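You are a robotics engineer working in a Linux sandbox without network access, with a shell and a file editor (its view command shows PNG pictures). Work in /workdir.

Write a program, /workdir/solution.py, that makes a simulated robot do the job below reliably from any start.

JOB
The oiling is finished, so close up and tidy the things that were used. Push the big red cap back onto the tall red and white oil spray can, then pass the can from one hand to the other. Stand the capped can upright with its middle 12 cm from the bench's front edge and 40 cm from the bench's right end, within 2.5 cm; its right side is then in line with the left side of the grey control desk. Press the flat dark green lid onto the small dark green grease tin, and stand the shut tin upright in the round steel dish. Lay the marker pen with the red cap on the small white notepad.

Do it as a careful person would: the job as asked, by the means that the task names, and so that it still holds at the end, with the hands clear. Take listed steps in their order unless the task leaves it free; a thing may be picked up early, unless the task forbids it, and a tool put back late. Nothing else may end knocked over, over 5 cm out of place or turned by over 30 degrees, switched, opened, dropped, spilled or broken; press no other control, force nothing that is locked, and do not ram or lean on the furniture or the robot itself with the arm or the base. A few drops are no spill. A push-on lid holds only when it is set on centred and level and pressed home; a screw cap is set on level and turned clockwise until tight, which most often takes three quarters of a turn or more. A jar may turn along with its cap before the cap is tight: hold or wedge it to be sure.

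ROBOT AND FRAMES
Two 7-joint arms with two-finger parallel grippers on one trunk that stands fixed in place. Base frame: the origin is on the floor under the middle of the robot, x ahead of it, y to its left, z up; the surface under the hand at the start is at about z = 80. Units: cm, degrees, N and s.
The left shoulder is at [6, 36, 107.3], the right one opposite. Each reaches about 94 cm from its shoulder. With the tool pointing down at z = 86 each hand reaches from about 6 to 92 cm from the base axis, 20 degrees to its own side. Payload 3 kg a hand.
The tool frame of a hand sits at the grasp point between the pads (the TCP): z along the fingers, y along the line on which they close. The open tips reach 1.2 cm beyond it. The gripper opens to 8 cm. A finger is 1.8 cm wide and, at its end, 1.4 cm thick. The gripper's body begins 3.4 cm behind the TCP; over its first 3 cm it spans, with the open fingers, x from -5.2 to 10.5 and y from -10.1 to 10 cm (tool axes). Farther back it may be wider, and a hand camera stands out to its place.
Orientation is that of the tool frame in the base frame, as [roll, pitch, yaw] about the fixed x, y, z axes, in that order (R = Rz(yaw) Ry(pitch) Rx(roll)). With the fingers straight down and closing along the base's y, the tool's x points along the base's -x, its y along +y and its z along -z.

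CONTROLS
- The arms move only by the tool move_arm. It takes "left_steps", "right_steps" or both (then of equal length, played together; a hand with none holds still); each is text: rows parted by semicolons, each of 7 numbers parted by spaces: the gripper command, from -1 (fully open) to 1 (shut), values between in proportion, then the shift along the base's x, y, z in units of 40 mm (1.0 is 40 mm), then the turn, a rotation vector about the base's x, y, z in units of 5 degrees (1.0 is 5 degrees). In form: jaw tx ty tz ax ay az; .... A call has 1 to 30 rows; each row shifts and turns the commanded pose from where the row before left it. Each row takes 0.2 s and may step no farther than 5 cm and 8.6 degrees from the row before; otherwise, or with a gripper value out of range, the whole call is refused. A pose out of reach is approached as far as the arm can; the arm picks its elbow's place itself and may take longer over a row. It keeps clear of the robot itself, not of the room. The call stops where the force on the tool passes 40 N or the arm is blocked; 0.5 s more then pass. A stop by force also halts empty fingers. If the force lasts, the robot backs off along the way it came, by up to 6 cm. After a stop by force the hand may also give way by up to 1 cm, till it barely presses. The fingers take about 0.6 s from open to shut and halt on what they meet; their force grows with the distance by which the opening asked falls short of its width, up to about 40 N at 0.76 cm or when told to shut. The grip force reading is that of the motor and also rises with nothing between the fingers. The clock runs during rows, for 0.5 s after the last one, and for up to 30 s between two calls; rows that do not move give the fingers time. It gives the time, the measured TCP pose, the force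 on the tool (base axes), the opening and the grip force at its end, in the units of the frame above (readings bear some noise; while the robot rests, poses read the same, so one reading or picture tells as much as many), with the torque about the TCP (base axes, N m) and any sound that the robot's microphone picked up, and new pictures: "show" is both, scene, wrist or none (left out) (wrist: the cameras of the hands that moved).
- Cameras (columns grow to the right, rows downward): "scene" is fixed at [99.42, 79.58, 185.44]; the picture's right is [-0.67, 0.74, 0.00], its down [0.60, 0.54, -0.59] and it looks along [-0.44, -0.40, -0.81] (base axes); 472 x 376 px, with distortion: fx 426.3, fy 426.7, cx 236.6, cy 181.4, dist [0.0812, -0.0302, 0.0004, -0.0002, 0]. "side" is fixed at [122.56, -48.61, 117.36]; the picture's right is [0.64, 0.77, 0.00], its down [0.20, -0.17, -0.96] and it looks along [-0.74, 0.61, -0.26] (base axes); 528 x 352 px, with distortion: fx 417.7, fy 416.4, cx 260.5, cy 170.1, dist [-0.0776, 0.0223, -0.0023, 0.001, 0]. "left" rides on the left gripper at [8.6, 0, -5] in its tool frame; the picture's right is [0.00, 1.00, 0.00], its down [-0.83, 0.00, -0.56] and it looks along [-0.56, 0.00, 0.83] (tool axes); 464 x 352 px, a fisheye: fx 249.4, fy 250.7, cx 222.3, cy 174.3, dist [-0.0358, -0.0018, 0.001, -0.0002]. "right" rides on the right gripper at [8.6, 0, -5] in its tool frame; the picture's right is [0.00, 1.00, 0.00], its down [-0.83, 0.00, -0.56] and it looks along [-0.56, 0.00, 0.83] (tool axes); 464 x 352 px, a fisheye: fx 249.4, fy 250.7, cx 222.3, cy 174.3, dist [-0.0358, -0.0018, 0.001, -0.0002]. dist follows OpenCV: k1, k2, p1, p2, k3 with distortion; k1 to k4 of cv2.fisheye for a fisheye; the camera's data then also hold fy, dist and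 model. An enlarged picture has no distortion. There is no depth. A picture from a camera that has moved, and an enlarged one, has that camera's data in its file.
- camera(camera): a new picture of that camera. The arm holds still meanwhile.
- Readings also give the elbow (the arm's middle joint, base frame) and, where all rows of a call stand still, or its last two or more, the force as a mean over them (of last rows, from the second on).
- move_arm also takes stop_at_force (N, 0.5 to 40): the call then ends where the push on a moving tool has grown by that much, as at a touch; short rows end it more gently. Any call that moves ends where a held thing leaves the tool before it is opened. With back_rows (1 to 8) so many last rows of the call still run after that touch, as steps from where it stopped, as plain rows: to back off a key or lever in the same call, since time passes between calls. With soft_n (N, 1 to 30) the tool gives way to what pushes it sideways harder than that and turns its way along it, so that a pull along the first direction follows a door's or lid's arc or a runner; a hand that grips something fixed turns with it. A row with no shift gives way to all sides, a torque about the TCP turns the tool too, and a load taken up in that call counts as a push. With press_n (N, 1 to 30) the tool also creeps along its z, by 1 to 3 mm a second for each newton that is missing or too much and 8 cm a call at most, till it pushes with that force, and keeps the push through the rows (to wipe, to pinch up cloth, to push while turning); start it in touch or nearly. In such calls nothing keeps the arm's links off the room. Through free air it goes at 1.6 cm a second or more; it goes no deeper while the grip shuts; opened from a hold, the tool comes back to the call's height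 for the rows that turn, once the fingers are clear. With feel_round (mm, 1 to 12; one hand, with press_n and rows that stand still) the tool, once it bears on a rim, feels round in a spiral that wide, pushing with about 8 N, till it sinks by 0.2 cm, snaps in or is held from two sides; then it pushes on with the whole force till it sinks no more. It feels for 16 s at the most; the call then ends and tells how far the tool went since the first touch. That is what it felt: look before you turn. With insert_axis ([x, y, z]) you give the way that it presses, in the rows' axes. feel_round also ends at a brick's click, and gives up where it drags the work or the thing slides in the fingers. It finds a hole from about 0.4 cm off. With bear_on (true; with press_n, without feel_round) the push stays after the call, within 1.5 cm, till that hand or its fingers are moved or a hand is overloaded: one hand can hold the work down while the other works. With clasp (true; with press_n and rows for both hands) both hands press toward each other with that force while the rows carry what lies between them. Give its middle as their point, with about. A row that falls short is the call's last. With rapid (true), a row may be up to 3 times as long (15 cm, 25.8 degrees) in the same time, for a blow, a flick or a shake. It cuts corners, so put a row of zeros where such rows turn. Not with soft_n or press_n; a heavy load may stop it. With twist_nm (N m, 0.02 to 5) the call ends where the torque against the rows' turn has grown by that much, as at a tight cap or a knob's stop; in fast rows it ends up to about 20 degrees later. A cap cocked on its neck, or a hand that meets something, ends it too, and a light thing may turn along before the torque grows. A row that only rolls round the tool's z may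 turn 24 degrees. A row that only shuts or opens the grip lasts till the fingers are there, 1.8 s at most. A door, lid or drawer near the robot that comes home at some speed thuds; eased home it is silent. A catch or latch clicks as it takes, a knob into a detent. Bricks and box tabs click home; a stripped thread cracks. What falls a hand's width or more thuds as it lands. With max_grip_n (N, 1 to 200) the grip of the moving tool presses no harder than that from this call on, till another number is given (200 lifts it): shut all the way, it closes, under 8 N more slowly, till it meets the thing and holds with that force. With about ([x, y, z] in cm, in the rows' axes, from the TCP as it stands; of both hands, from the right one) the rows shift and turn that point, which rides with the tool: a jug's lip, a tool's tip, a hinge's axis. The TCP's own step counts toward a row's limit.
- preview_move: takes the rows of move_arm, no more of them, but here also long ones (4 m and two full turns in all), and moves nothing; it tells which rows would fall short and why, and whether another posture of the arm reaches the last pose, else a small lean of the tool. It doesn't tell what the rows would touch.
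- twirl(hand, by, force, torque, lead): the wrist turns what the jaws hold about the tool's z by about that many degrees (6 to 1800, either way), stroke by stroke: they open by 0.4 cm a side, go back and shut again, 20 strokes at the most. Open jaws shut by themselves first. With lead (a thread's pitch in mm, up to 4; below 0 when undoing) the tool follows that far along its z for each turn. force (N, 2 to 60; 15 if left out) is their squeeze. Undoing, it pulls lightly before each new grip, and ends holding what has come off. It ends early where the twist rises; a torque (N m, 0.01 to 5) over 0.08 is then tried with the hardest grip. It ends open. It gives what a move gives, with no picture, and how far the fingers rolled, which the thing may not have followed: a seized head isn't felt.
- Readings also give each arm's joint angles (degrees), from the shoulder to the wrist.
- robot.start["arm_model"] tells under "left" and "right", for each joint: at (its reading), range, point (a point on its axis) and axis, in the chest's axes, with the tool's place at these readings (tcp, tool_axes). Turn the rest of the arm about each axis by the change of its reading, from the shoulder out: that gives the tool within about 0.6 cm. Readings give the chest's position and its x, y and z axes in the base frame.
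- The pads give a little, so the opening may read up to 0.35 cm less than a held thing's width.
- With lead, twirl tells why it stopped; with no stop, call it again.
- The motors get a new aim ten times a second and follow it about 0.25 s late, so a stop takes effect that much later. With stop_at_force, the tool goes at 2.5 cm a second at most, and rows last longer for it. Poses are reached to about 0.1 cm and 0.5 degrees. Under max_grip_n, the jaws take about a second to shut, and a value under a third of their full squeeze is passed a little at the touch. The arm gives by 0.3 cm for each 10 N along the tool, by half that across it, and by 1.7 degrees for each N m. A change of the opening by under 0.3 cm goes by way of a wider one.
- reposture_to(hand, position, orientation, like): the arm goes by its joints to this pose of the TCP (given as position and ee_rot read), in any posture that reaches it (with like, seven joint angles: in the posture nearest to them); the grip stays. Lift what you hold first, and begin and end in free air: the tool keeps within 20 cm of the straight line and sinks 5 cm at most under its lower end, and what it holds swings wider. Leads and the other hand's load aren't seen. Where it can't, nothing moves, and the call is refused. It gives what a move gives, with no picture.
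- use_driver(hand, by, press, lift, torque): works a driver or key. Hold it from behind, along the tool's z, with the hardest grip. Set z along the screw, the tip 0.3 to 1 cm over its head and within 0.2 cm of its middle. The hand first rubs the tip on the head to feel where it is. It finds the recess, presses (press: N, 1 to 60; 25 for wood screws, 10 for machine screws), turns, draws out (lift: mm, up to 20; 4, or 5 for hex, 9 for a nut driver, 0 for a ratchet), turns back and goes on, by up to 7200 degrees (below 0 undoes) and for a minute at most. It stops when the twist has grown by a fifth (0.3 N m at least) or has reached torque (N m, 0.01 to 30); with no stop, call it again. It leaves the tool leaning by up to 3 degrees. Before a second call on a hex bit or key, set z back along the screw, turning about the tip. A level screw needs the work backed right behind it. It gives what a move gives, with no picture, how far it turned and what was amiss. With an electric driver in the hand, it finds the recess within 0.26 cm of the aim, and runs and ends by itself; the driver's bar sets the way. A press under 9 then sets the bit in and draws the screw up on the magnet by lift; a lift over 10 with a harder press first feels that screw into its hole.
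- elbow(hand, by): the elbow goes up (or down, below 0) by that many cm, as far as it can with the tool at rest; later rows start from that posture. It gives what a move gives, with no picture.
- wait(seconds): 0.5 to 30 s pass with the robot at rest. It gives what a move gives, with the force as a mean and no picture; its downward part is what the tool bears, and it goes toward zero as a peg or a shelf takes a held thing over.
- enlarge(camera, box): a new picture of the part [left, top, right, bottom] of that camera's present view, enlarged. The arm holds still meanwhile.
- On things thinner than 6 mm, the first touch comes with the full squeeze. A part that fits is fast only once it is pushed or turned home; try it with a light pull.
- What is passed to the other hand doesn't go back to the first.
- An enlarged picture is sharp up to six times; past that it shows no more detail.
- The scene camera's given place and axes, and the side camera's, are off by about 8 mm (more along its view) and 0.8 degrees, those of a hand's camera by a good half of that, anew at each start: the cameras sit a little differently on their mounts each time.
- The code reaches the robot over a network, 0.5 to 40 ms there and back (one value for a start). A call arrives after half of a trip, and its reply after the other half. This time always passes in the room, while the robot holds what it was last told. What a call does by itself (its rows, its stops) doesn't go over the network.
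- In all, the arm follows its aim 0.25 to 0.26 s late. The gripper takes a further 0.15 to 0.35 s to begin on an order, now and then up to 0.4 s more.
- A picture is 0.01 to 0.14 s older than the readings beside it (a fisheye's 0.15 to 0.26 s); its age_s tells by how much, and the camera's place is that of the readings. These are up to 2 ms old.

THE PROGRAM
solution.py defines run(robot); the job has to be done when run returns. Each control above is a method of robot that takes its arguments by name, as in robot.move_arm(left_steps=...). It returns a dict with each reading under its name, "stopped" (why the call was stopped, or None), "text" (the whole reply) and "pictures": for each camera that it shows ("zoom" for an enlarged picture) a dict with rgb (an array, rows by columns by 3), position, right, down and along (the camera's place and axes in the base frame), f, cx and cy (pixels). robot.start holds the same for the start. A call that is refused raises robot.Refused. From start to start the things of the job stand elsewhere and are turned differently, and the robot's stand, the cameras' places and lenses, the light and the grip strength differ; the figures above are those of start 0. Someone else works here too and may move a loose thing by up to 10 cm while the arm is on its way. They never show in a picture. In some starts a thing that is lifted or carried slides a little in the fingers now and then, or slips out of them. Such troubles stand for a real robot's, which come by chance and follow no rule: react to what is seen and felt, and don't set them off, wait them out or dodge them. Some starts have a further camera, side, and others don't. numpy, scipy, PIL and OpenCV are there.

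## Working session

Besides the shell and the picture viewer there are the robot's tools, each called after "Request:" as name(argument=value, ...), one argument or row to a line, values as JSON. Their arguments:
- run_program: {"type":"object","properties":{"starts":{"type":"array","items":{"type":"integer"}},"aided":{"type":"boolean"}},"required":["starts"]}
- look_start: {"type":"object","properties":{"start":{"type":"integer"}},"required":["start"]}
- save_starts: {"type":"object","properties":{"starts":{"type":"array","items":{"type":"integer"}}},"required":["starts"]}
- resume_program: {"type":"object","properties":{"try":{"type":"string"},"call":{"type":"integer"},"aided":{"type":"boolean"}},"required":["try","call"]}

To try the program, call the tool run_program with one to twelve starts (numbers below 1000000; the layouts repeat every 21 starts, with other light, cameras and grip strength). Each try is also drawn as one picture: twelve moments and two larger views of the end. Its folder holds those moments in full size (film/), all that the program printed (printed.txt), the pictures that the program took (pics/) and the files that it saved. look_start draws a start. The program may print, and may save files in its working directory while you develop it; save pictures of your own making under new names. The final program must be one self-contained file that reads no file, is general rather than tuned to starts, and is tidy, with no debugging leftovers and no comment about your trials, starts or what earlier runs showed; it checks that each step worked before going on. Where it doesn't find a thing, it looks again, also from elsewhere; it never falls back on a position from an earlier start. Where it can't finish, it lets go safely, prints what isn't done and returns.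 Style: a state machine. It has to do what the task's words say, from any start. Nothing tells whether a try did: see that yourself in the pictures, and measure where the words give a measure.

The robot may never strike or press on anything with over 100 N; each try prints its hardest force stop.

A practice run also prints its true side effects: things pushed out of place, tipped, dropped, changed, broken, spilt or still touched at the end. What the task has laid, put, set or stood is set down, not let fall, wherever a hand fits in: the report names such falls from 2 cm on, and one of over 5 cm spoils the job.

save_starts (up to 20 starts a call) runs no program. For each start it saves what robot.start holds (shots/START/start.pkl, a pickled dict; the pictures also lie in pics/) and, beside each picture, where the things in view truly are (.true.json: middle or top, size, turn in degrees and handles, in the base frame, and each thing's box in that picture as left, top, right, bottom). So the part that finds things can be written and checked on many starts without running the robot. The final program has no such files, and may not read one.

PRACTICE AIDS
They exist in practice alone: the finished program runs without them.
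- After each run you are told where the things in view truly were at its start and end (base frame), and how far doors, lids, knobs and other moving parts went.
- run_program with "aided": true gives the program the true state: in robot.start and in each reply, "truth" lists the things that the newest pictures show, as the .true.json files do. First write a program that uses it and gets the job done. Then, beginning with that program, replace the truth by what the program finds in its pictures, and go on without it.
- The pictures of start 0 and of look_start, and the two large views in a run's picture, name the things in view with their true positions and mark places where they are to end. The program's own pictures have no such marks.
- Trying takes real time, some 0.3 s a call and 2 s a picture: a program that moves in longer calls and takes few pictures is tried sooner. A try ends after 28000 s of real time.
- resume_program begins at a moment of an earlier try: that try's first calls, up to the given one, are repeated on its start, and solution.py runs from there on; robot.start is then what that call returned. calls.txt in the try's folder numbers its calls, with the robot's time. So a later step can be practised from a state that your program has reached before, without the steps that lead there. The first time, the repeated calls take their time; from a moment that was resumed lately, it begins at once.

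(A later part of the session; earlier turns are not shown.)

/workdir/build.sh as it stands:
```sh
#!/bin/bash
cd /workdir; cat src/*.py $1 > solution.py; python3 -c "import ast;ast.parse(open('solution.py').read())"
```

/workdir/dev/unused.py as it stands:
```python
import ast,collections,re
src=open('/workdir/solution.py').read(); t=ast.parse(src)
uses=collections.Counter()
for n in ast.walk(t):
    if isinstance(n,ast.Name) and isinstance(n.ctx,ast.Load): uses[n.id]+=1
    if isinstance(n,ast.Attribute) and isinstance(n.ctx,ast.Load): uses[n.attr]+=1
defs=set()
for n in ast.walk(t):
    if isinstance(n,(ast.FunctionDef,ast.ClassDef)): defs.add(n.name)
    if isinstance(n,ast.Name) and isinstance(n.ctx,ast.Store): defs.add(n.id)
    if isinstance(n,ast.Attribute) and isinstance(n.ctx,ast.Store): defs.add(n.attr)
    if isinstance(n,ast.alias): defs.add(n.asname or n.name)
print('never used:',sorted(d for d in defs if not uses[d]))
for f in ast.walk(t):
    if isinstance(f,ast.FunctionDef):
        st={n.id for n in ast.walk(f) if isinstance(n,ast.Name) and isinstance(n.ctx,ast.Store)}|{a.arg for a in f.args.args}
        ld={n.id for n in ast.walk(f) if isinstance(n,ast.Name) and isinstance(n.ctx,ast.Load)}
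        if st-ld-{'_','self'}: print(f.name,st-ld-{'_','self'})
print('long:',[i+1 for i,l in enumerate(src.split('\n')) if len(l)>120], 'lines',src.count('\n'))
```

Request:
run_program(
  starts=[0,3,6,8,9,13],
  aided=true,
)

```text
start 0: the program ran to its end; ended at 519 s after 335 calls; force stops 0; side effects: lubricant tipped; lubricant on the floor; lubricant/cap on the floor; picture: runs/057_start0/film.png
truly, at the start (base frame, cm): penetrating oil can middle [66.2, 23.0, 88.1], turned -90.0 degrees; front of the bench top [58.2, 35.0, 80.0], turned -90.0 degrees; grease tin middle [68.1, 5.5, 82.5], turned 39.0 degrees; parts dish top [52.3, 11.7, 81.4], turned -176.0 degrees; marker pen middle [68.0, -21.0, 80.9], turned -90.0 degrees; pad of test records middle [55.6, -15.9, 80.4], turned 87.0 degrees; grease tin lid middle [67.0, -7.0, 80.5], turned -90.0 degrees; end cap middle [81.7, -15.6, 82.9], turned -90.0 degrees; end cap middle [81.5, -20.6, 82.9], turned -50.0 degrees; steel parts dish middle [52.3, 11.7, 82.1], turned -176.0 degrees; end cap middle [81.7, -25.6, 82.9], turned -10.0 degrees; finished cylinder middle [81.7, -15.6, 81.5], turned -90.0 degrees; tray of finished cylinders middle [79.2, -20.5, 80.6], turned -90.0 degrees; finished cylinder middle [81.5, -20.6, 81.5], turned -50.0 degrees; lid middle [65.0, 35.0, 82.3], turned -90.0 degrees; finished cylinder middle [81.7, -25.6, 81.5], turned -10.0 degrees
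truly, at the end (base frame, cm): penetrating oil can middle [46.0, -18.2, 3.3], turned -90.0 degrees; front of the bench top [58.2, 35.0, 80.0], turned -90.0 degrees; grease tin middle [68.1, 5.5, 82.5], turned 39.0 degrees; parts dish top [52.3, 11.7, 81.4], turned -176.0 degrees; marker pen middle [68.0, -21.0, 80.9], turned -90.0 degrees; pad of test records middle [55.7, -16.1, 80.4], turned 86.0 degrees; red disc part middle [91.0, 39.5, 83.9], turned -90.0 degrees; upper coils middle [92.0, 21.4, 92.9], slid to 0.0 (shut 0.0, open 0.8)
truly, parts that move: upper coils slides from 0 (shut) to 8 (open) mm: 0 at the start, 0 to 0 on the way, 0 at the end; spring feeder slide slides from 0 (shut) to 66 (open) mm: 0 at the start, 0 to 0 on the way, 0 at the end
   inject [ 52.   6.  94. -74. -36.] 14 call 90 {'cap'}
pass_can: injected drop
   at call 90
   off 114 can [20.1 41.1] [46.0, -18.2, 3.3] 90
   off 130 can [20.1 41.1] [46.0, -18.2, 3.3] 90
   off 151 can [20.1 41.1] [46.0, -18.2, 3.3] 90
       151 can [46.0, -18.2, 3.3] tilt 90 -> capped can [66.1 22.9  0.   0. ]  {'cap'}
survey: not to be seen: can
   at call 151
   off 173 can [20.1 41.1] [46.0, -18.2, 3.3] 90
   off 189 can [20.1 41.1] [46.0, -18.2, 3.3] 90
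   off 208 can [20.1 41.1] [46.0, -18.2, 3.3] 90
       208 can [46.0, -18.2, 3.3] tilt 90 -> capped can [66.1 22.9  0.   0. ]  {'cap'}
survey: not to be seen: can
   at call 208
   off 227 can [20.1 41.1] [46.0, -18.2, 3.3] 90
   off 245 can [20.1 41.1] [46.0, -18.2, 3.3] 90
   off 270 can [20.1 41.1] [46.0, -18.2, 3.3] 90
       270 can [46.0, -18.2, 3.3] tilt 90 -> capped can [66.1 22.9  0.   0. ]  {'cap'}
survey: not to be seen: can
   at call 270
   off 292 can [20.1 41.1] [46.0, -18.2, 3.3] 90
   off 311 can [20.1 41.1] [46.0, -18.2, 3.3] 90
   off 333 can [20.1 41.1] [46.0, -18.2, 3.3] 90
       333 can [46.0, -18.2, 3.3] tilt 90 -> capped can [66.1 22.9  0.   0. ]  {'cap'}
survey: not to be seen: can
   at call 333
Not done: pass the can to the other hand; stand the can in its place; press the lid onto the tin; stand the tin in the dish; lay the pen on the notepad

start 3: the program ran to its end; ended at 512 s after 311 calls; force stops 0; side effects: lubricant tipped; picture: runs/057_start3/film.png
truly, at the start (base frame, cm): penetrating oil can middle [67.3, 18.7, 88.1], turned -61.0 degrees; front of the bench top [58.2, 30.0, 80.0], turned -90.0 degrees; grease tin middle [70.8, 0.7, 82.5], turned -21.0 degrees; parts dish top [51.0, 18.0, 81.4], turned 102.0 degrees; marker pen middle [67.4, -22.6, 80.9], turned -101.0 degrees; pad of test records middle [50.7, -24.7, 80.4], turned 28.0 degrees; grease tin lid middle [67.0, -12.0, 80.5], turned -90.0 degrees; lid middle [65.0, 30.0, 82.3], turned -90.0 degrees; steel parts dish middle [51.0, 18.0, 82.1], turned 102.0 degrees; tray of finished cylinders middle [79.2, -25.5, 80.6], turned -90.0 degrees; end cap middle [81.5, -25.6, 82.9], turned -50.0 degrees; end cap middle [81.7, -20.6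, 82.9], turned -90.0 degrees; end cap middle [81.7, -30.6, 82.9], turned -10.0 degrees; finished cylinder middle [81.5, -25.6, 81.5], turned -50.0 degrees; finished cylinder middle [81.7, -20.6, 81.5], turned -90.0 degrees
truly, at the end (base frame, cm): penetrating oil can middle [54.5, 94.3, 83.3], turned 98.0 degrees; front of the bench top [58.2, 30.0, 80.0], turned -90.0 degrees; grease tin middle [70.8, 0.7, 82.5], turned -21.0 degrees; parts dish top [51.0, 18.0, 81.4], turned 102.0 degrees; marker pen middle [67.4, -22.6, 80.9], turned -101.0 degrees; pad of test records middle [50.7, -24.7, 80.4], turned 28.0 degrees; red disc part middle [91.0, 34.5, 83.9], turned -90.0 degrees; steel parts dish middle [51.0, 18.0, 82.1], turned 102.0 degrees
truly, parts that move: spring feeder slide slides from 0 (shut) to 66 (open) mm: 0 at the start, 0 to 0 on the way, 0 at the end; upper coils slides from 0 (shut) to 8 (open) mm: 0 at the start, 0 to 0 on the way, 0 at the end
   inject [ 60.  25.  94.  24. -36.] 20 call 86 {'cap'}
pass_can: injected drop
   at call 86
   off 107 can [ 12.9 -75.6] [54.5, 94.3, 83.3] 90
   off 124 can [ 12.9 -75.6] [54.5, 94.3, 83.3] 90
   off 143 can [ 12.9 -75.6] [54.5, 94.3, 83.3] 90
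       143 can [54.5, 94.3, 83.3] tilt 90 -> capped can [67.4 18.7  0.   0. ]  {'cap'}
survey: not to be seen: can
   at call 143
   off 163 can [ 12.9 -75.6] [54.5, 94.3, 83.3] 90
   off 181 can [ 12.9 -75.6] [54.5, 94.3, 83.3] 90
   off 201 can [ 12.9 -75.6] [54.5, 94.3, 83.3] 90
       201 can [54.5, 94.3, 83.3] tilt 90 -> capped can [67.4 18.7  0.   0. ]  {'cap'}
survey: not to be seen: can
   at call 201
   off 220 can [ 12.9 -75.6] [54.5, 94.3, 83.3] 90
   off 236 can [ 12.9 -75.6] [54.5, 94.3, 83.3] 90
   off 255 can [ 12.9 -75.6] [54.5, 94.3, 83.3] 90
       255 can [54.5, 94.3, 83.3] tilt 90 -> capped can [67.4 18.7  0.   0. ]  {'cap'}
survey: not to be seen: can
   at call 255
   off 273 can [ 12.9 -75.6] [54.5, 94.3, 83.3] 90
   off 289 can [ 12.9 -75.6] [54.5, 94.3, 83.3] 90
   off 309 can [ 12.9 -75.6] [54.5, 94.3, 83.3] 90
       309 can [54.5, 94.3, 83.3] tilt 90 -> capped can [67.4 18.7  0.   0. ]  {'cap'}
survey: not to be seen: can
   at call 309
Not done: pass the can to the other hand; stand the can in its place; press the lid onto the tin; stand the tin in the dish; lay the pen on the notepad

start 6: the program ran to its end; ended at 514 s after 307 calls; force stops 0; side effects: lubricant tipped; lubricant on the floor; lubricant/cap on the floor; lubricant was dropped, not set down; picture: runs/057_start6/film.png
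truly, at the start (base frame, cm): penetrating oil can middle [68.6, 27.3, 88.1], turned -82.0 degrees; front of the bench top [58.2, 40.0, 80.0], turned -90.0 degrees; grease tin middle [64.5, 11.9, 82.5], turned -69.0 degrees; parts dish top [52.3, 25.5, 81.4], turned 91.0 degrees; marker pen middle [68.0, -16.0, 80.9], turned -90.0 degrees; pad of test records middle [51.5, -11.5, 80.4], turned -155.0 degrees; steel parts dish middle [52.3, 25.5, 82.1], turned 91.0 degrees; lid middle [65.0, 40.0, 82.3], turned -90.0 degrees; grease tin lid middle [67.0, -2.0, 80.5], turned -90.0 degrees; end cap middle [81.5, -15.6, 82.9], turned -50.0 degrees; end cap middle [81.7, -10.7, 82.9], turned -90.0 degrees; end cap middle [81.7, -20.7, 82.9], turned -10.0 degrees; tray of finished cylinders middle [79.2, -15.5, 80.6], turned -90.0 degrees; finished cylinder middle [81.5, -15.6, 81.5], turned -50.0 degrees; finished cylinder middle [81.7, -10.7, 81.5], turned -90.0 degrees; finished cylinder middle [81.7, -20.7, 81.5], turned -10.0 degrees
truly, at the end (base frame, cm): penetrating oil can middle [31.6, 46.3, 3.3], turned 97.0 degrees; front of the bench top [58.2, 40.0, 80.0], turned -90.0 degrees; grease tin middle [64.5, 11.9, 82.5], turned -69.0 degrees; parts dish top [52.3, 25.5, 81.4], turned 91.0 degrees; marker pen middle [68.0, -16.0, 80.9], turned -90.0 degrees; pad of test records middle [51.5, -11.5, 80.4], turned -155.0 degrees; red disc part middle [91.1, 44.5, 83.9], turned -90.0 degrees; steel parts dish middle [52.3, 25.5, 82.1], turned 91.0 degrees; spring feeder slide middle [92.0, 27.5, 82.6], slid to 0.0 (shut 0.0, open 6.6)
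truly, parts that move: spring feeder slide slides from 0 (shut) to 66 (open) mm: 0 at the start, 0 to 0 on the way, 0 at the end; upper coils slides from 0 (shut) to 8 (open) mm: 0 at the start, 0 to 0 on the way, 0 at the end
   inject [  52.   35.   94. -110.   36.] 18 call 88 {'cap'}
pass_can: injected drop
   at call 88
   off 108 can [ 37.1 -19. ] [31.6, 46.3, 3.3] 90
   off 125 can [ 37.1 -19. ] [31.6, 46.3, 3.3] 90
   off 145 can [ 37.1 -19. ] [31.6, 46.3, 3.3] 90
       145 can [31.6, 46.3, 3.3] tilt 90 -> capped can [68.7 27.3  0.   0. ]  {'cap'}
survey: not to be seen: can
   at call 145
   off 163 can [ 37.1 -19. ] [31.6, 46.3, 3.3] 90
   off 179 can [ 37.1 -19. ] [31.6, 46.3, 3.3] 90
   off 199 can [ 37.1 -19. ] [31.6, 46.3, 3.3] 90
       199 can [31.6, 46.3, 3.3] tilt 90 -> capped can [68.7 27.3  0.   0. ]  {'cap'}
survey: not to be seen: can
   at call 199
   off 217 can [ 37.1 -19. ] [31.6, 46.3, 3.3] 90
   off 233 can [ 37.1 -19. ] [31.6, 46.3, 3.3] 90
   off 252 can [ 37.1 -19. ] [31.6, 46.3, 3.3] 90
       252 can [31.6, 46.3, 3.3] tilt 90 -> capped can [68.7 27.3  0.   0. ]  {'cap'}
survey: not to be seen: can
   at call 252
   off 270 can [ 37.1 -19. ] [31.6, 46.3, 3.3] 90
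   off 286 can [ 37.1 -19. ] [31.6, 46.3, 3.3] 90
   off 305 can [ 37.1 -19. ] [31.6, 46.3, 3.3] 90
       305 can [31.6, 46.3, 3.3] tilt 90 -> capped can [68.7 27.3  0.   0. ]  {'cap'}
survey: not to be seen: can
   at call 305
Not done: pass the can to the other hand; stand the can in its place; press the lid onto the tin; stand the tin in the dish; lay the pen on the notepad

start 8: the program ran to its end; ended at 518 s after 328 calls; force stops 0; side effects: lubricant tipped; lubricant on the floor; lubricant/cap on the floor; picture: runs/057_start8/film.png
truly, at the start (base frame, cm): penetrating oil can middle [70.3, 19.4, 88.1], turned -54.0 degrees; front of the bench top [58.2, 35.0, 80.0], turned -90.0 degrees; grease tin middle [68.8, 2.7, 82.5], turned -113.0 degrees; parts dish top [52.4, 14.9, 81.4], turned 108.0 degrees; marker pen middle [64.8, -19.0, 80.9], turned 155.0 degrees; pad of test records middle [49.4, -19.8, 80.4], turned -170.0 degrees; grease tin lid middle [67.0, -7.0, 80.5], turned -90.0 degrees; lid middle [65.0, 35.0, 82.3], turned -90.0 degrees; end cap middle [81.7, -15.6, 82.9], turned -90.0 degrees; end cap middle [81.5, -20.6, 82.9], turned -50.0 degrees; tray of finished cylinders middle [79.2, -20.5, 80.6], turned -90.0 degrees; finished cylinder middle [81.7, -15.6, 81.5], turned -90.0 degrees; end cap middle [81.7, -25.6, 82.9], turned -10.0 degrees; finished cylinder middle [81.5, -20.6, 81.5], turned -50.0 degrees; steel parts dish middle [52.4, 14.9, 82.1], turned 108.0 degrees; finished cylinder middle [81.7, -25.6, 81.5], turned -10.0 degrees
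truly, at the end (base frame, cm): penetrating oil can middle [31.4, 6.4, 5.6], turned 136.0 degrees; front of the bench top [58.2, 35.0, 80.0], turned -90.0 degrees; grease tin middle [68.8, 2.7, 82.5], turned -113.0 degrees; parts dish top [52.4, 14.9, 81.4], turned 108.0 degrees; marker pen middle [64.8, -19.0, 80.9], turned 155.0 degrees; pad of test records middle [49.4, -19.8, 80.4], turned -170.0 degrees; red disc part middle [91.0, 39.5, 83.9], turned -90.0 degrees; upper coils middle [92.0, 21.4, 92.9], slid to 0.0 (shut 0.0, open 0.8); coil spring middle [92.0, 21.4, 92.1], turned -90.0 degrees
truly, parts that move: upper coils slides from 0 (shut) to 8 (open) mm: 0 at the start, 0 to 0 on the way, 0 at the end; spring feeder slide slides from 0 (shut) to 66 (open) mm: 0 at the start, 0 to 0 on the way, 0 at the end
   inject [ 51.   7.  94. -84. -36.] 16 call 92 {'cap'}
pass_can: injected drop
   at call 92
   off 112 can [39.2 12.9] [31.1, 6.3, 5.7] 106
   off 131 can [39.1 12.9] [31.2, 6.3, 5.7] 106
   off 153 can [39.1 12.8] [31.2, 6.4, 5.7] 106
       153 can [31.2, 6.4, 5.7] tilt 106 -> capped can [70.3 19.2  0.   0. ]  {'cap'}
survey: not to be seen: can
   at call 153
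   off 172 can [39.1 12.8] [31.2, 6.4, 5.7] 106
   off 189 can [39.1 12.8] [31.2, 6.4, 5.7] 106
   off 209 can [39.1 12.8] [31.2, 6.4, 5.7] 106
       209 can [31.2, 6.4, 5.7] tilt 106 -> capped can [70.3 19.2  0.   0. ]  {'cap'}
survey: not to be seen: can
   at call 209
   off 229 can [39.  12.8] [31.3, 6.4, 5.7] 106
   off 245 can [39.  12.8] [31.3, 6.4, 5.7] 106
   off 267 can [39.  12.8] [31.3, 6.4, 5.7] 106
       267 can [31.3, 6.4, 5.7] tilt 106 -> capped can [70.3 19.2  0.   0. ]  {'cap'}
survey: not to be seen: can
   at call 267
   off 288 can [39.  12.8] [31.3, 6.4, 5.7] 106
   off 306 can [38.9 12.8] [31.4, 6.4, 5.6] 106
   off 326 can [38.9 12.8] [31.4, 6.4, 5.6] 106
       326 can [31.4, 6.4, 5.6] tilt 106 -> capped can [70.3 19.2  0.   0. ]  {'cap'}
survey: not to be seen: can
   at call 326
Not done: pass the can to the other hand; stand the can in its place; press the lid onto the tin; stand the tin in the dish; lay the pen on the notepad

start 9: the program ran to its end; ended at 355 s after 204 calls; force stops 0; side effects: none; picture: runs/057_start9/film.png
truly, at the start (base frame, cm): penetrating oil can middle [74.6, 23.2, 88.1], turned -75.0 degrees; front of the bench top [63.2, 35.0, 80.0], turned -90.0 degrees; grease tin middle [75.9, 4.6, 82.5], turned -75.0 degrees; parts dish top [56.5, 19.1, 81.4], turned 89.0 degrees; marker pen middle [51.6, -17.1, 80.9], turned 105.0 degrees; pad of test records middle [64.9, -19.4, 80.4], turned 33.0 degrees; steel parts dish middle [56.5, 19.1, 82.1], turned 89.0 degrees; lid middle [70.0, 35.0, 82.3], turned -90.0 degrees; grease tin lid middle [72.0, -7.0, 80.5], turned -90.0 degrees; end cap middle [86.5, -20.6, 82.9], turned -50.0 degrees; end cap middle [86.7, -15.6, 82.9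], turned -90.0 degrees; tray of finished cylinders middle [84.2, -20.5, 80.6], turned -90.0 degrees; end cap middle [86.7, -25.6, 82.9], turned -10.0 degrees
truly, at the end (base frame, cm): penetrating oil can middle [61.3, -4.6, 88.1], turned 132.0 degrees; front of the bench top [63.2, 35.0, 80.0], turned -90.0 degrees; grease tin middle [75.9, 4.6, 82.5], turned -75.0 degrees; parts dish top [56.5, 19.1, 81.4], turned 89.0 degrees; marker pen middle [51.6, -17.1, 80.9], turned 105.0 degrees; pad of test records middle [64.9, -19.4, 80.4], turned 33.0 degrees; steel parts dish middle [56.5, 19.1, 82.1], turned 89.0 degrees
truly, parts that move: spring feeder slide slides from 0 (shut) to 66 (open) mm: 0 at the start, 0 to 0 on the way, 0 at the end; upper coils slides from 0 (shut) to 8 (open) mm: 0 at the start, 0 to 0 on the way, 0 at the end
   inject [ 66.  18.  94. -32. -36.] 18 call 90 {'cap'}
pass_can: injected drop
   at call 90
       114 can [74.5, 24.7, 83.3] tilt 90 -> capped can [ 73.9  25.4 118.5  -1.6] L {'cap'}
       169 can [69.3, 34.2, 88.1] tilt 0 -> capped can [ 69.4  34.5 290.2   0. ]  {'cap'}
   stop 204 {'cap'}

start 13: the program ran to its end; ended at 314 s after 183 calls; force stops 0; side effects: none; picture: runs/057_start13/film.png
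truly, at the start (base frame, cm): penetrating oil can middle [70.5, 14.3, 88.1], turned 140.0 degrees; front of the bench top [58.2, 30.0, 80.0], turned -90.0 degrees; grease tin middle [55.9, -0.7, 82.5], turned -100.0 degrees; parts dish top [52.3, 14.3, 81.4], turned 148.0 degrees; marker pen middle [68.0, -26.0, 80.9], turned -90.0 degrees; pad of test records middle [52.1, -23.8, 80.4], turned -160.0 degrees; lid middle [65.0, 30.0, 82.3], turned -90.0 degrees; steel parts dish middle [52.3, 14.3, 82.1], turned 148.0 degrees; end cap middle [81.5, -25.6, 82.9], turned -50.0 degrees; end cap middle [81.7, -30.7, 82.9], turned -10.0 degrees; grease tin lid middle [67.0, -12.0, 80.5], turned -90.0 degrees; end cap middle [81.7, -20.7, 82.9], turned -90.0 degrees; tray of finished cylinders middle [79.2, -25.5, 80.6], turned -90.0 degrees; finished cylinder middle [81.5, -25.6, 81.5], turned -50.0 degrees; finished cylinder middle [81.7, -30.7, 81.5], turned -10.0 degrees; finished cylinder middle [81.7, -20.7, 81.5], turned -90.0 degrees
truly, at the end (base frame, cm): penetrating oil can middle [56.2, -10.2, 88.1], turned 1.0 degrees; front of the bench top [58.2, 30.0, 80.0], turned -90.0 degrees; grease tin middle [55.9, -0.7, 82.5], turned -100.0 degrees; parts dish top [52.3, 14.3, 81.4], turned 148.0 degrees; marker pen middle [68.0, -26.0, 80.9], turned -90.0 degrees; pad of test records middle [52.1, -23.8, 80.4], turned -160.0 degrees; lid middle [56.2, -10.2, 95.3], turned 116.0 degrees; steel parts dish middle [52.3, 14.3, 82.1], turned 148.0 degrees
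truly, parts that move: spring feeder slide slides from 0 (shut) to 66 (open) mm: 0 at the start, 0 to 0 on the way, 0 at the end; upper coils slides from 0 (shut) to 8 (open) mm: 0 at the start, 0 to 0 on the way, 0 at the end
   inject [  59.   15.   94. -169.   36.] 16 call 87 {'cap'}
pass_can: injected drop
   at call 87
   off 108 can [-1.3 -0.7] [63.9, 15.1, 86.0] 68
       108 can [63.9, 15.1, 86.0] tilt 68 -> capped can [ 62.6  14.4 190.2  14.4] L {'cap'}
       146 can [58.1, 26.5, 88.1] tilt 0 -> capped can [ 58.   26.4 250.    0. ]  {'cap'}
   stop 183 {'cap'}
```

```bash
cd /workdir && ./build.sh && python3 dev/unused.py; awk 'length>120' solution.py | wc -l; cp solution.py dev/old/solution_v10_plain.py; cp -r src dev/old/src10; grep -nE "print\(|open\(|truth|pickle" solution.py
```

```text
never used: ['_']
long: [] lines 1825
0
198:    def footprint(self, margin=0.0):
209:        foot = self.footprint(margin)
542:        return (self.carried(self.pose).footprint() - self.play * UP - self.pose[:3]) @ tool_axes(self.pose)
1470:                print(f"{state.__name__}: {trouble}")
1674:        print("The job is done.")
1709:        print("Not done: " + "; ".join(words for _, words in self.steps_left()))
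1729:                         can.solid().distance(thing.footprint()).min() - 1.0)
1742:        spots = [spot for spot in spots if self.bench.to_bench(spot.footprint())[0].min() > 2.5
1743:                 and min(solid.distance(spot.footprint()).min() for solid in solids) > 3.0]
```

Request:
run_program(
  starts=[138,139,140,141,142,143,144,145,146,147,148,149],
)

```text
start 138: the program ran to its end; ended at 408 s after 227 calls; force stops 0; side effects: none; picture: runs/058_start138/film.png
truly, at the start (base frame, cm): penetrating oil can middle [75.7, 25.4, 88.1], turned 79.0 degrees; front of the bench top [63.2, 40.0, 80.0], turned -90.0 degrees; grease tin middle [52.7, 0.8, 82.5], turned 6.0 degrees; parts dish top [56.2, 21.3, 81.4], turned -32.0 degrees; marker pen middle [70.0, -6.9, 80.9], turned -178.0 degrees; pad of test records middle [55.9, -13.1, 80.4], turned -77.0 degrees; steel parts dish middle [56.2, 21.3, 82.1], turned -32.0 degrees; lid middle [70.0, 40.0, 82.3], turned -90.0 degrees
truly, at the end (base frame, cm): penetrating oil can middle [60.9, 0.3, 88.1], turned 20.0 degrees; front of the bench top [63.2, 40.0, 80.0], turned -90.0 degrees; grease tin middle [55.9, 21.4, 83.9], turned -8.0 degrees; parts dish top [56.2, 21.3, 81.4], turned -32.0 degrees; marker pen middle [56.0, -13.1, 81.7], turned 104.0 degrees; pad of test records middle [55.9, -13.1, 80.4], turned -77.0 degrees; grease tin lid middle [55.9, 21.4, 86.2], turned 180.0 degrees; steel parts dish middle [56.2, 21.3, 82.1], turned -32.0 degrees
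truly, parts that move: upper coils slides from 0 (shut) to 8 (open) mm: 0 at the start, 0 to 0 on the way, 0 at the end; spring feeder slide slides from 0 (shut) to 66 (open) mm: 0 at the start, 0 to 0 on the way, 0 at the end
The job is done.

start 139: the program ran to its end; ended at 346 s after 212 calls; force stops 0; side effects: none; picture: runs/058_start139/film.png
truly, at the start (base frame, cm): penetrating oil can middle [70.5, 14.3, 88.1], turned 140.0 degrees; front of the bench top [58.2, 30.0, 80.0], turned -90.0 degrees; grease tin middle [55.9, -0.7, 82.5], turned -100.0 degrees; parts dish top [52.3, 14.3, 81.4], turned 148.0 degrees; marker pen middle [68.0, -26.0, 80.9], turned -90.0 degrees; pad of test records middle [52.1, -23.8, 80.4], turned -160.0 degrees; steel parts dish middle [52.3, 14.3, 82.1], turned 148.0 degrees; lid middle [65.0, 30.0, 82.3], turned -90.0 degrees; grease tin lid middle [67.0, -12.0, 80.5], turned -90.0 degrees
truly, at the end (base frame, cm): penetrating oil can middle [56.1, -9.8, 88.1], turned 81.0 degrees; front of the bench top [58.2, 30.0, 80.0], turned -90.0 degrees; grease tin middle [52.5, 14.4, 83.9], turned -40.0 degrees; parts dish top [52.3, 14.3, 81.4], turned 148.0 degrees; marker pen middle [52.3, -23.9, 81.7], turned 21.0 degrees; pad of test records middle [52.1, -23.8, 80.4], turned -160.0 degrees; grease tin lid middle [52.5, 14.4, 86.2], turned -15.0 degrees; lid middle [56.1, -9.8, 95.3], turned -149.0 degrees; steel parts dish middle [52.3, 14.3, 82.1], turned 148.0 degrees
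truly, parts that move: spring feeder slide slides from 0 (shut) to 66 (open) mm: 0 at the start, 0 to 0 on the way, 0 at the end; cap pusher slides from 0 (shut) to 83 (open) mm: 0 at the start, 0 to 0 on the way, 0 at the end; upper coils slides from 0 (shut) to 8 (open) mm: 0 at the start, 0 to 0 on the way, 0 at the end
The job is done.

start 140: the program ran to its end; ended at 407 s after 234 calls; force stops 0; side effects: none; picture: runs/058_start140/film.png
truly, at the start (base frame, cm): penetrating oil can middle [66.2, 28.0, 88.1], turned -90.0 degrees; front of the bench top [58.2, 40.0, 80.0], turned -90.0 degrees; grease tin middle [63.6, 5.4, 82.5], turned -56.0 degrees; parts dish top [52.9, 25.9, 81.4], turned 175.0 degrees; marker pen middle [68.0, -16.0, 80.9], turned -90.0 degrees; pad of test records middle [50.2, -15.2, 80.4], turned -60.0 degrees; lid middle [65.0, 40.0, 82.3], turned -90.0 degrees; steel parts dish middle [52.9, 25.9, 82.1], turned 175.0 degrees; grease tin lid middle [67.0, -2.0, 80.5], turned -90.0 degrees; end cap middle [81.5, -15.6, 82.9], turned -50.0 degrees; end cap middle [81.7, -10.6, 82.9], turned -90.0 degrees; end cap middle [81.7, -20.6, 82.9], turned -10.0 degrees; tray of finished cylinders middle [79.2, -15.5, 80.6], turned -90.0 degrees; finished cylinder middle [81.5, -15.6, 81.5], turned -50.0 degrees; finished cylinder middle [81.7, -10.6, 81.5], turned -90.0 degrees; finished cylinder middle [81.7, -20.6, 81.5], turned -10.0 degrees
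truly, at the end (base frame, cm): penetrating oil can middle [55.9, 0.0, 88.1], turned -150.0 degrees; front of the bench top [58.2, 40.0, 80.0], turned -90.0 degrees; grease tin middle [52.9, 26.0, 83.9], turned 34.0 degrees; parts dish top [52.9, 25.9, 81.4], turned 175.0 degrees; marker pen middle [50.0, -15.4, 81.7], turned -60.0 degrees; pad of test records middle [50.2, -15.2, 80.4], turned -60.0 degrees; grease tin lid middle [52.9, 26.0, 86.2], turned -60.0 degrees; steel parts dish middle [52.9, 25.9, 82.1], turned 175.0 degrees
truly, parts that move: upper coils slides from 0 (shut) to 8 (open) mm: 0 at the start, 0 to 0 on the way, 0 at the end; spring feeder slide slides from 0 (shut) to 66 (open) mm: 0 at the start, 0 to 0 on the way, 0 at the end
The job is done.

start 141: the program ran to its end; ended at 339 s after 206 calls; force stops 0; side effects: none; picture: runs/058_start141/film.png
truly, at the start (base frame, cm): penetrating oil can middle [74.9, 20.6, 88.1], turned 24.0 degrees; front of the bench top [63.2, 35.0, 80.0], turned -90.0 degrees; grease tin middle [74.3, 11.4, 82.5], turned 172.0 degrees; parts dish top [61.2, 12.0, 81.4], turned -90.0 degrees; marker pen middle [70.3, -21.1, 80.9], turned -74.0 degrees; pad of test records middle [55.8, -20.6, 80.4], turned -3.0 degrees; lid middle [70.0, 35.0, 82.3], turned -90.0 degrees; steel parts dish middle [61.2, 12.0, 82.1], turned -90.0 degrees; grease tin lid middle [72.0, -7.0, 80.5], turned -90.0 degrees; end cap middle [86.5, -20.6, 82.9], turned -50.0 degrees; end cap middle [86.7, -15.7, 82.9], turned -90.0 degrees; end cap middle [86.7, -25.7, 82.9], turned -10.0 degrees; tray of finished cylinders middle [84.2, -20.5, 80.6], turned -90.0 degrees; finished cylinder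 middle [86.5, -20.6, 81.5], turned -50.0 degrees; finished cylinder middle [86.7, -15.7, 81.5], turned -90.0 degrees; finished cylinder middle [86.7, -25.7, 81.5], turned -10.0 degrees
truly, at the end (base frame, cm): penetrating oil can middle [61.0, -4.9, 88.1], turned -6.0 degrees; front of the bench top [63.2, 35.0, 80.0], turned -90.0 degrees; grease tin middle [61.0, 12.0, 83.9], turned 171.0 degrees; parts dish top [61.2, 12.0, 81.4], turned -90.0 degrees; marker pen middle [55.9, -20.8, 81.7], turned -3.0 degrees; pad of test records middle [55.8, -20.6, 80.4], turned -3.0 degrees
truly, parts that move: spring feeder slide slides from 0 (shut) to 66 (open) mm: 0 at the start, 0 to 0 on the way, 0 at the end; upper coils slides from 0 (shut) to 8 (open) mm: 0 at the start, 0 to 0 on the way, 0 at the end
The job is done.

start 142: the program ran to its end; ended at 553 s after 323 calls; force stops 0; side effects: none; picture: runs/058_start142/film.png
truly, at the start (base frame, cm): penetrating oil can middle [80.2, 23.7, 88.1], turned 51.0 degrees; front of the bench top [68.2, 35.0, 80.0], turned -90.0 degrees; grease tin middle [75.4, 11.2, 82.5], turned -123.0 degrees; parts dish top [62.5, 15.3, 81.4], turned -5.0 degrees; marker pen middle [78.0, -21.0, 80.9], turned -90.0 degrees; pad of test records middle [68.7, -20.8, 80.4], turned -173.0 degrees; steel parts dish middle [62.5, 15.3, 82.1], turned -5.0 degrees; lid middle [75.0, 35.0, 82.3], turned -90.0 degrees; grease tin lid middle [77.0, -7.0, 80.5], turned -90.0 degrees
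truly, at the end (base frame, cm): penetrating oil can middle [66.7, -4.6, 88.1], turned -48.0 degrees; front of the bench top [68.2, 35.0, 80.0], turned -90.0 degrees; grease tin middle [62.2, 15.5, 83.9], turned -123.0 degrees; parts dish top [62.5, 15.3, 81.4], turned -5.0 degrees; marker pen middle [68.8, -20.5, 81.7], turned -173.0 degrees; pad of test records middle [68.8, -20.8, 80.4], turned -173.0 degrees; grease tin lid middle [62.2, 15.5, 86.2], turned -32.0 degrees
truly, parts that move: upper coils slides from 0 (shut) to 8 (open) mm: 0 at the start, 0 to 0 on the way, 0 at the end; spring feeder slide slides from 0 (shut) to 66 (open) mm: 0 at the start, 0 to 0 on the way, 0 at the end
lay_pen: the pen slipped out of the right hand
The job is done.

start 143: the program ran to its end; ended at 349 s after 213 calls; force stops 0; side effects: none; picture: runs/058_start143/film.png
truly, at the start (base frame, cm): penetrating oil can middle [72.3, 22.6, 88.1], turned 133.0 degrees; front of the bench top [63.2, 35.0, 80.0], turned -90.0 degrees; grease tin middle [75.6, 3.2, 82.5], turned -143.0 degrees; parts dish top [56.0, 11.7, 81.4], turned 20.0 degrees; marker pen middle [72.3, -18.7, 80.9], turned -69.0 degrees; pad of test records middle [57.2, -20.5, 80.4], turned -106.0 degrees; grease tin lid middle [72.0, -7.0, 80.5], turned -90.0 degrees; steel parts dish middle [56.0, 11.7, 82.1], turned 20.0 degrees; lid middle [70.0, 35.0, 82.3], turned -90.0 degrees
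truly, at the end (base frame, cm): penetrating oil can middle [61.4, -4.9, 88.1], turned 72.0 degrees; front of the bench top [63.2, 35.0, 80.0], turned -90.0 degrees; grease tin middle [55.6, 11.8, 83.9], turned -144.0 degrees; parts dish top [56.0, 11.7, 81.4], turned 20.0 degrees; marker pen middle [57.5, -20.3, 81.7], turned 74.0 degrees; pad of test records middle [57.2, -20.5, 80.4], turned -106.0 degrees; grease tin lid middle [55.6, 11.8, 86.2], turned 30.0 degrees
truly, parts that move: spring feeder slide slides from 0 (shut) to 66 (open) mm: 0 at the start, 0 to 0 on the way, 0 at the end; upper coils slides from 0 (shut) to 8 (open) mm: 0 at the start, 0 to 0 on the way, 0 at the end
The job is done.

start 144: the program ran to its end; ended at 392 s after 226 calls; force stops 0; side effects: none; picture: runs/058_start144/film.png
truly, at the start (base frame, cm): penetrating oil can middle [80.9, 28.7, 88.1], turned 111.0 degrees; front of the bench top [68.2, 40.0, 80.0], turned -90.0 degrees; grease tin middle [79.1, 9.6, 82.5], turned 180.0 degrees; parts dish top [60.0, 21.5, 81.4], turned 99.0 degrees; marker pen middle [76.8, -16.1, 80.9], turned -129.0 degrees; pad of test records middle [66.2, -15.0, 80.4], turned -90.0 degrees; steel parts dish middle [60.0, 21.5, 82.1], turned 99.0 degrees; grease tin lid middle [77.0, -2.0, 80.5], turned -90.0 degrees
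truly, at the end (base frame, cm): penetrating oil can middle [66.3, 0.1, 88.1], turned 9.0 degrees; front of the bench top [68.2, 40.0, 80.0], turned -90.0 degrees; grease tin middle [59.7, 21.5, 83.9], turned 180.0 degrees; parts dish top [60.0, 21.5, 81.4], turned 99.0 degrees; marker pen middle [66.0, -15.1, 81.7], turned -90.0 degrees; pad of test records middle [66.2, -15.0, 80.4], turned -90.0 degrees; grease tin lid middle [59.7, 21.5, 86.2], turned -120.0 degrees; steel parts dish middle [60.0, 21.5, 82.1], turned 99.0 degrees
truly, parts that move: upper coils slides from 0 (shut) to 8 (open) mm: 0 at the start, 0 to 0 on the way, 0 at the end; spring feeder slide slides from 0 (shut) to 66 (open) mm: 0 at the start, 0 to 0 on the way, 0 at the end
The job is done.

start 145: the program ran to its end; ended at 394 s after 243 calls; force stops 0; side effects: none; picture: runs/058_start145/film.png
truly, at the start (base frame, cm): penetrating oil can middle [71.0, 19.7, 88.1], turned -75.0 degrees; front of the bench top [58.2, 30.0, 80.0], turned -90.0 degrees; grease tin middle [54.1, -0.1, 82.5], turned 68.0 degrees; parts dish top [52.4, 28.8, 81.4], turned 1.0 degrees; marker pen middle [64.1, -25.7, 80.9], turned 71.0 degrees; pad of test records middle [51.1, -23.7, 80.4], turned 36.0 degrees; grease tin lid middle [67.0, -12.0, 80.5], turned -90.0 degrees; lid middle [65.0, 30.0, 82.3], turned -90.0 degrees; steel parts dish middle [52.4, 28.8, 82.1], turned 1.0 degrees; end cap middle [81.5, -25.6, 82.9], turned -50.0 degrees; end cap middle [81.7, -20.7, 82.9], turned -90.0 degrees; tray of finished cylinders middle [79.2, -25.5, 80.6], turned -90.0 degrees; end cap middle [81.7, -30.7, 82.9], turned -10.0 degrees; finished cylinder middle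 [81.5, -25.6, 81.5], turned -50.0 degrees; finished cylinder middle [81.7, -20.7, 81.5], turned -90.0 degrees; finished cylinder middle [81.7, -30.7, 81.5], turned -10.0 degrees
truly, at the end (base frame, cm): penetrating oil can middle [55.7, -10.2, 88.1], turned -145.0 degrees; front of the bench top [58.2, 30.0, 80.0], turned -90.0 degrees; grease tin middle [52.5, 29.1, 83.9], turned 114.0 degrees; parts dish top [52.4, 28.8, 81.4], turned 1.0 degrees; marker pen middle [51.1, -23.8, 81.7], turned 51.0 degrees; pad of test records middle [51.2, -23.7, 80.4], turned 36.0 degrees; grease tin lid middle [52.5, 29.1, 86.2], turned 76.0 degrees; steel parts dish middle [52.4, 28.8, 82.1], turned 1.0 degrees; lid middle [55.7, -10.2, 95.3], turned -145.0 degrees
truly, parts that move: spring feeder slide slides from 0 (shut) to 66 (open) mm: 0 at the start, 0 to 0 on the way, 0 at the end; cap pusher slides from 0 (shut) to 83 (open) mm: 0 at the start, 0 to 0 on the way, 0 at the end; upper coils slides from 0 (shut) to 8 (open) mm: 0 at the start, 0 to 0 on the way, 0 at the end
lay_pen: the pen is not seen where it was
The job is done.

start 146: the program ran to its end; ended at 333 s after 205 calls; force stops 0; side effects: none; picture: runs/058_start146/film.png
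truly, at the start (base frame, cm): penetrating oil can middle [75.6, 26.8, 88.1], turned -137.0 degrees; front of the bench top [63.2, 40.0, 80.0], turned -90.0 degrees; grease tin middle [74.6, 15.9, 82.5], turned 82.0 degrees; parts dish top [58.1, 22.5, 81.4], turned -15.0 degrees; marker pen middle [72.8, -13.3, 80.9], turned -101.0 degrees; pad of test records middle [61.2, -13.0, 80.4], turned -133.0 degrees; grease tin lid middle [72.0, -2.0, 80.5], turned -90.0 degrees; end cap middle [86.5, -15.6, 82.9], turned -50.0 degrees; end cap middle [86.7, -10.7, 82.9], turned -90.0 degrees; steel parts dish middle [58.1, 22.5, 82.1], turned -15.0 degrees; end cap middle [86.7, -20.7, 82.9], turned -10.0 degrees; tray of finished cylinders middle [84.2, -15.5, 80.6], turned -90.0 degrees; finished cylinder middle [86.5, -15.6, 81.5], turned -50.0 degrees; finished cylinder middle [86.7, -10.7, 81.5], turned -90.0 degrees; finished cylinder middle [86.7, -20.7, 81.5], turned -10.0 degrees; reject tray middle [84.2, -32.0, 80.6], turned -90.0 degrees
truly, at the end (base frame, cm): penetrating oil can middle [60.8, 0.4, 88.1], turned 163.0 degrees; front of the bench top [63.2, 40.0, 80.0], turned -90.0 degrees; grease tin middle [57.7, 22.7, 83.9], turned 68.0 degrees; parts dish top [58.1, 22.5, 81.4], turned -15.0 degrees; marker pen middle [61.0, -13.0, 81.7], turned -117.0 degrees; pad of test records middle [61.3, -13.0, 80.4], turned -133.0 degrees; grease tin lid middle [57.7, 22.7, 86.2], turned -135.0 degrees; steel parts dish middle [58.1, 22.5, 82.1], turned -15.0 degrees
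truly, parts that move: spring feeder slide slides from 0 (shut) to 66 (open) mm: 0 at the start, 0 to 0 on the way, 0 at the end; cap pusher slides from 0 (shut) to 83 (open) mm: 0 at the start, 0 to 0 on the way, 0 at the end; upper coils slides from 0 (shut) to 8 (open) mm: 0 at the start, 0 to 0 on the way, 0 at the end
The job is done.

start 147: the program ran to its end; ended at 345 s after 219 calls; force stops 0; side effects: none; picture: runs/058_start147/film.png
truly, at the start (base frame, cm): penetrating oil can middle [66.2, 23.0, 88.1], turned -90.0 degrees; front of the bench top [58.2, 35.0, 80.0], turned -90.0 degrees; grease tin middle [68.1, 5.5, 82.5], turned 39.0 degrees; parts dish top [52.3, 11.7, 81.4], turned -176.0 degrees; marker pen middle [68.0, -21.0, 80.9], turned -90.0 degrees; pad of test records middle [55.6, -15.9, 80.4], turned 87.0 degrees; lid middle [65.0, 35.0, 82.3], turned -90.0 degrees; steel parts dish middle [52.3, 11.7, 82.1], turned -176.0 degrees; grease tin lid middle [67.0, -7.0, 80.5], turned -90.0 degrees; end cap middle [81.5, -20.6, 82.9], turned -50.0 degrees; end cap middle [81.7, -25.6, 82.9], turned -10.0 degrees; end cap middle [81.7, -15.6, 82.9], turned -90.0 degrees; tray of finished cylinders middle [79.2, -20.5, 80.6], turned -90.0 degrees; finished cylinder middle [81.5, -20.6, 81.5], turned -50.0 degrees; finished cylinder middle [81.7, -25.6, 81.5], turned -10.0 degrees; finished cylinder middle [81.7, -15.6, 81.5], turned -90.0 degrees
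truly, at the end (base frame, cm): penetrating oil can middle [55.8, -4.8, 88.1], turned 170.0 degrees; front of the bench top [58.2, 35.0, 80.0], turned -90.0 degrees; grease tin middle [52.0, 11.9, 83.9], turned 24.0 degrees; parts dish top [52.3, 11.7, 81.4], turned -176.0 degrees; marker pen middle [55.4, -15.9, 81.7], turned -93.0 degrees; pad of test records middle [55.6, -15.9, 80.4], turned 87.0 degrees; grease tin lid middle [52.0, 11.9, 86.2], turned -135.0 degrees
truly, parts that move: spring feeder slide slides from 0 (shut) to 66 (open) mm: 0 at the start, 0 to 0 on the way, 0 at the end; upper coils slides from 0 (shut) to 8 (open) mm: 0 at the start, 0 to 0 on the way, 0 at the end
The job is done.

start 148: the program ran to its end; ended at 646 s after 320 calls; force stops 0; side effects: none; picture: runs/058_start148/film.png
truly, at the start (base frame, cm): penetrating oil can middle [76.2, 18.0, 88.1], turned -90.0 degrees; front of the bench top [68.2, 30.0, 80.0], turned -90.0 degrees; grease tin middle [74.0, -4.4, 82.5], turned 156.0 degrees; parts dish top [63.3, 11.2, 81.4], turned -98.0 degrees; marker pen middle [78.0, -26.0, 80.9], turned -90.0 degrees; pad of test records middle [61.7, -21.4, 80.4], turned 86.0 degrees; steel parts dish middle [63.3, 11.2, 82.1], turned -98.0 degrees
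truly, at the end (base frame, cm): penetrating oil can middle [66.2, -10.0, 88.1], turned -170.0 degrees; front of the bench top [68.2, 30.0, 80.0], turned -90.0 degrees; grease tin middle [63.1, 11.1, 83.9], turned 36.0 degrees; parts dish top [63.3, 11.2, 81.4], turned -98.0 degrees; marker pen middle [61.7, -21.4, 81.7], turned -110.0 degrees; pad of test records middle [61.7, -21.4, 80.4], turned 86.0 degrees
truly, parts that move: upper coils slides from 0 (shut) to 8 (open) mm: 0 at the start, 0 to 0 on the way, 0 at the end; spring feeder slide slides from 0 (shut) to 66 (open) mm: 0 at the start, 0 to 0 on the way, 0 at the end
make_room: the lid slipped out of the right hand
shut_tin: the lid slipped out of the right hand
The job is done.

start 149: the program ran to its end; ended at 413 s after 233 calls; force stops 0; side effects: none; picture: runs/058_start149/film.png
truly, at the start (base frame, cm): penetrating oil can middle [74.3, 24.3, 88.1], turned -111.0 degrees; front of the bench top [63.2, 40.0, 80.0], turned -90.0 degrees; grease tin middle [73.7, 5.7, 82.5], turned -139.0 degrees; parts dish top [60.8, 14.9, 81.4], turned -178.0 degrees; marker pen middle [73.0, -16.0, 80.9], turned -90.0 degrees; pad of test records middle [64.1, -16.6, 80.4], turned -111.0 degrees; end cap middle [86.7, -20.7, 82.9], turned -10.0 degrees; end cap middle [86.5, -15.6, 82.9], turned -50.0 degrees; grease tin lid middle [72.0, -2.0, 80.5], turned -90.0 degrees; finished cylinder middle [86.7, -20.7, 81.5], turned -10.0 degrees; tray of finished cylinders middle [84.2, -15.5, 80.6], turned -90.0 degrees; end cap middle [86.7, -10.7, 82.9], turned -90.0 degrees; finished cylinder middle [86.5, -15.6, 81.5], turned -50.0 degrees; reject tray middle [84.2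, -32.0, 80.6], turned -90.0 degrees; finished cylinder middle [86.7, -10.7, 81.5], turned -90.0 degrees; steel parts dish middle [60.8, 14.9, 82.1], turned -178.0 degrees
truly, at the end (base frame, cm): penetrating oil can middle [61.6, -0.3, 88.1], turned 159.0 degrees; front of the bench top [63.2, 40.0, 80.0], turned -90.0 degrees; grease tin middle [60.9, 14.8, 83.9], turned -169.0 degrees; parts dish top [60.8, 14.9, 81.4], turned -178.0 degrees; marker pen middle [64.1, -16.6, 81.7], turned -111.0 degrees; pad of test records middle [64.1, -16.6, 80.4], turned -111.0 degrees; grease tin lid middle [60.9, 14.8, 86.2], turned 165.0 degrees
truly, parts that move: spring feeder slide slides from 0 (shut) to 66 (open) mm: 0 at the start, 0 to 0 on the way, 0 at the end; cap pusher slides from 0 (shut) to 83 (open) mm: 0 at the start, 0 to 0 on the way, 0 at the end; upper coils slides from 0 (shut) to 8 (open) mm: 0 at the start, 0 to 0 on the way, 0 at the end
The job is done.
```

```bash
cd /workdir && cat dev/ends.py; ls runs/058_start148 runs/058_start148/film; head -5 runs/058_start148/calls.txt; grep -ci "pop" runs/058_start*/calls.txt; python3 dev/ends.py 058
```

```text
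import sys,glob,cv2,numpy as np
out=[]
for r in sorted(glob.glob('/workdir/runs/%s_start*'%sys.argv[1])):
    im=cv2.imread(sorted(glob.glob(r+'/film/*.png'))[-1]); h,w=im.shape[:2]
    c=im[int(.33*h):int(.83*h),int(.22*w):int(.75*w)]
    c=cv2.resize(c,(400,300),interpolation=cv2.INTER_CUBIC); cv2.putText(c,r.split('start')[-1],(5,20),0,.7,(0,255,255),2); out.append(c)
while len(out)%4: out.append(out[0]*0)
cv2.imwrite('/workdir/dev/a.png',np.vstack([np.hstack(out[i:i+4]) for i in range(0,len(out),4)]))
runs/058_start148:
calls.txt
film
film.png
pics
printed.txt
solution.py

runs/058_start148/film:
00_0s.png
01_27s.png
02_77s.png
03_108s.png
04_133s.png
05_199s.png
06_237s.png
07_295s.png
08_348s.png
09_463s.png
10_541s.png
11_646s.png
1 1.8 s move_arm
2 2.5 s move_arm
3 2.5 s enlarge
4 6.0 s move_arm
5 6.8 s elbow
runs/058_start138/calls.txt:0
runs/058_start139/calls.txt:0
runs/058_start140/calls.txt:0
runs/058_start141/calls.txt:0
runs/058_start142/calls.txt:0
runs/058_start143/calls.txt:0
runs/058_start144/calls.txt:0
runs/058_start145/calls.txt:0
runs/058_start146/calls.txt:0
runs/058_start147/calls.txt:0
runs/058_start148/calls.txt:0
runs/058_start149/calls.txt:0
```

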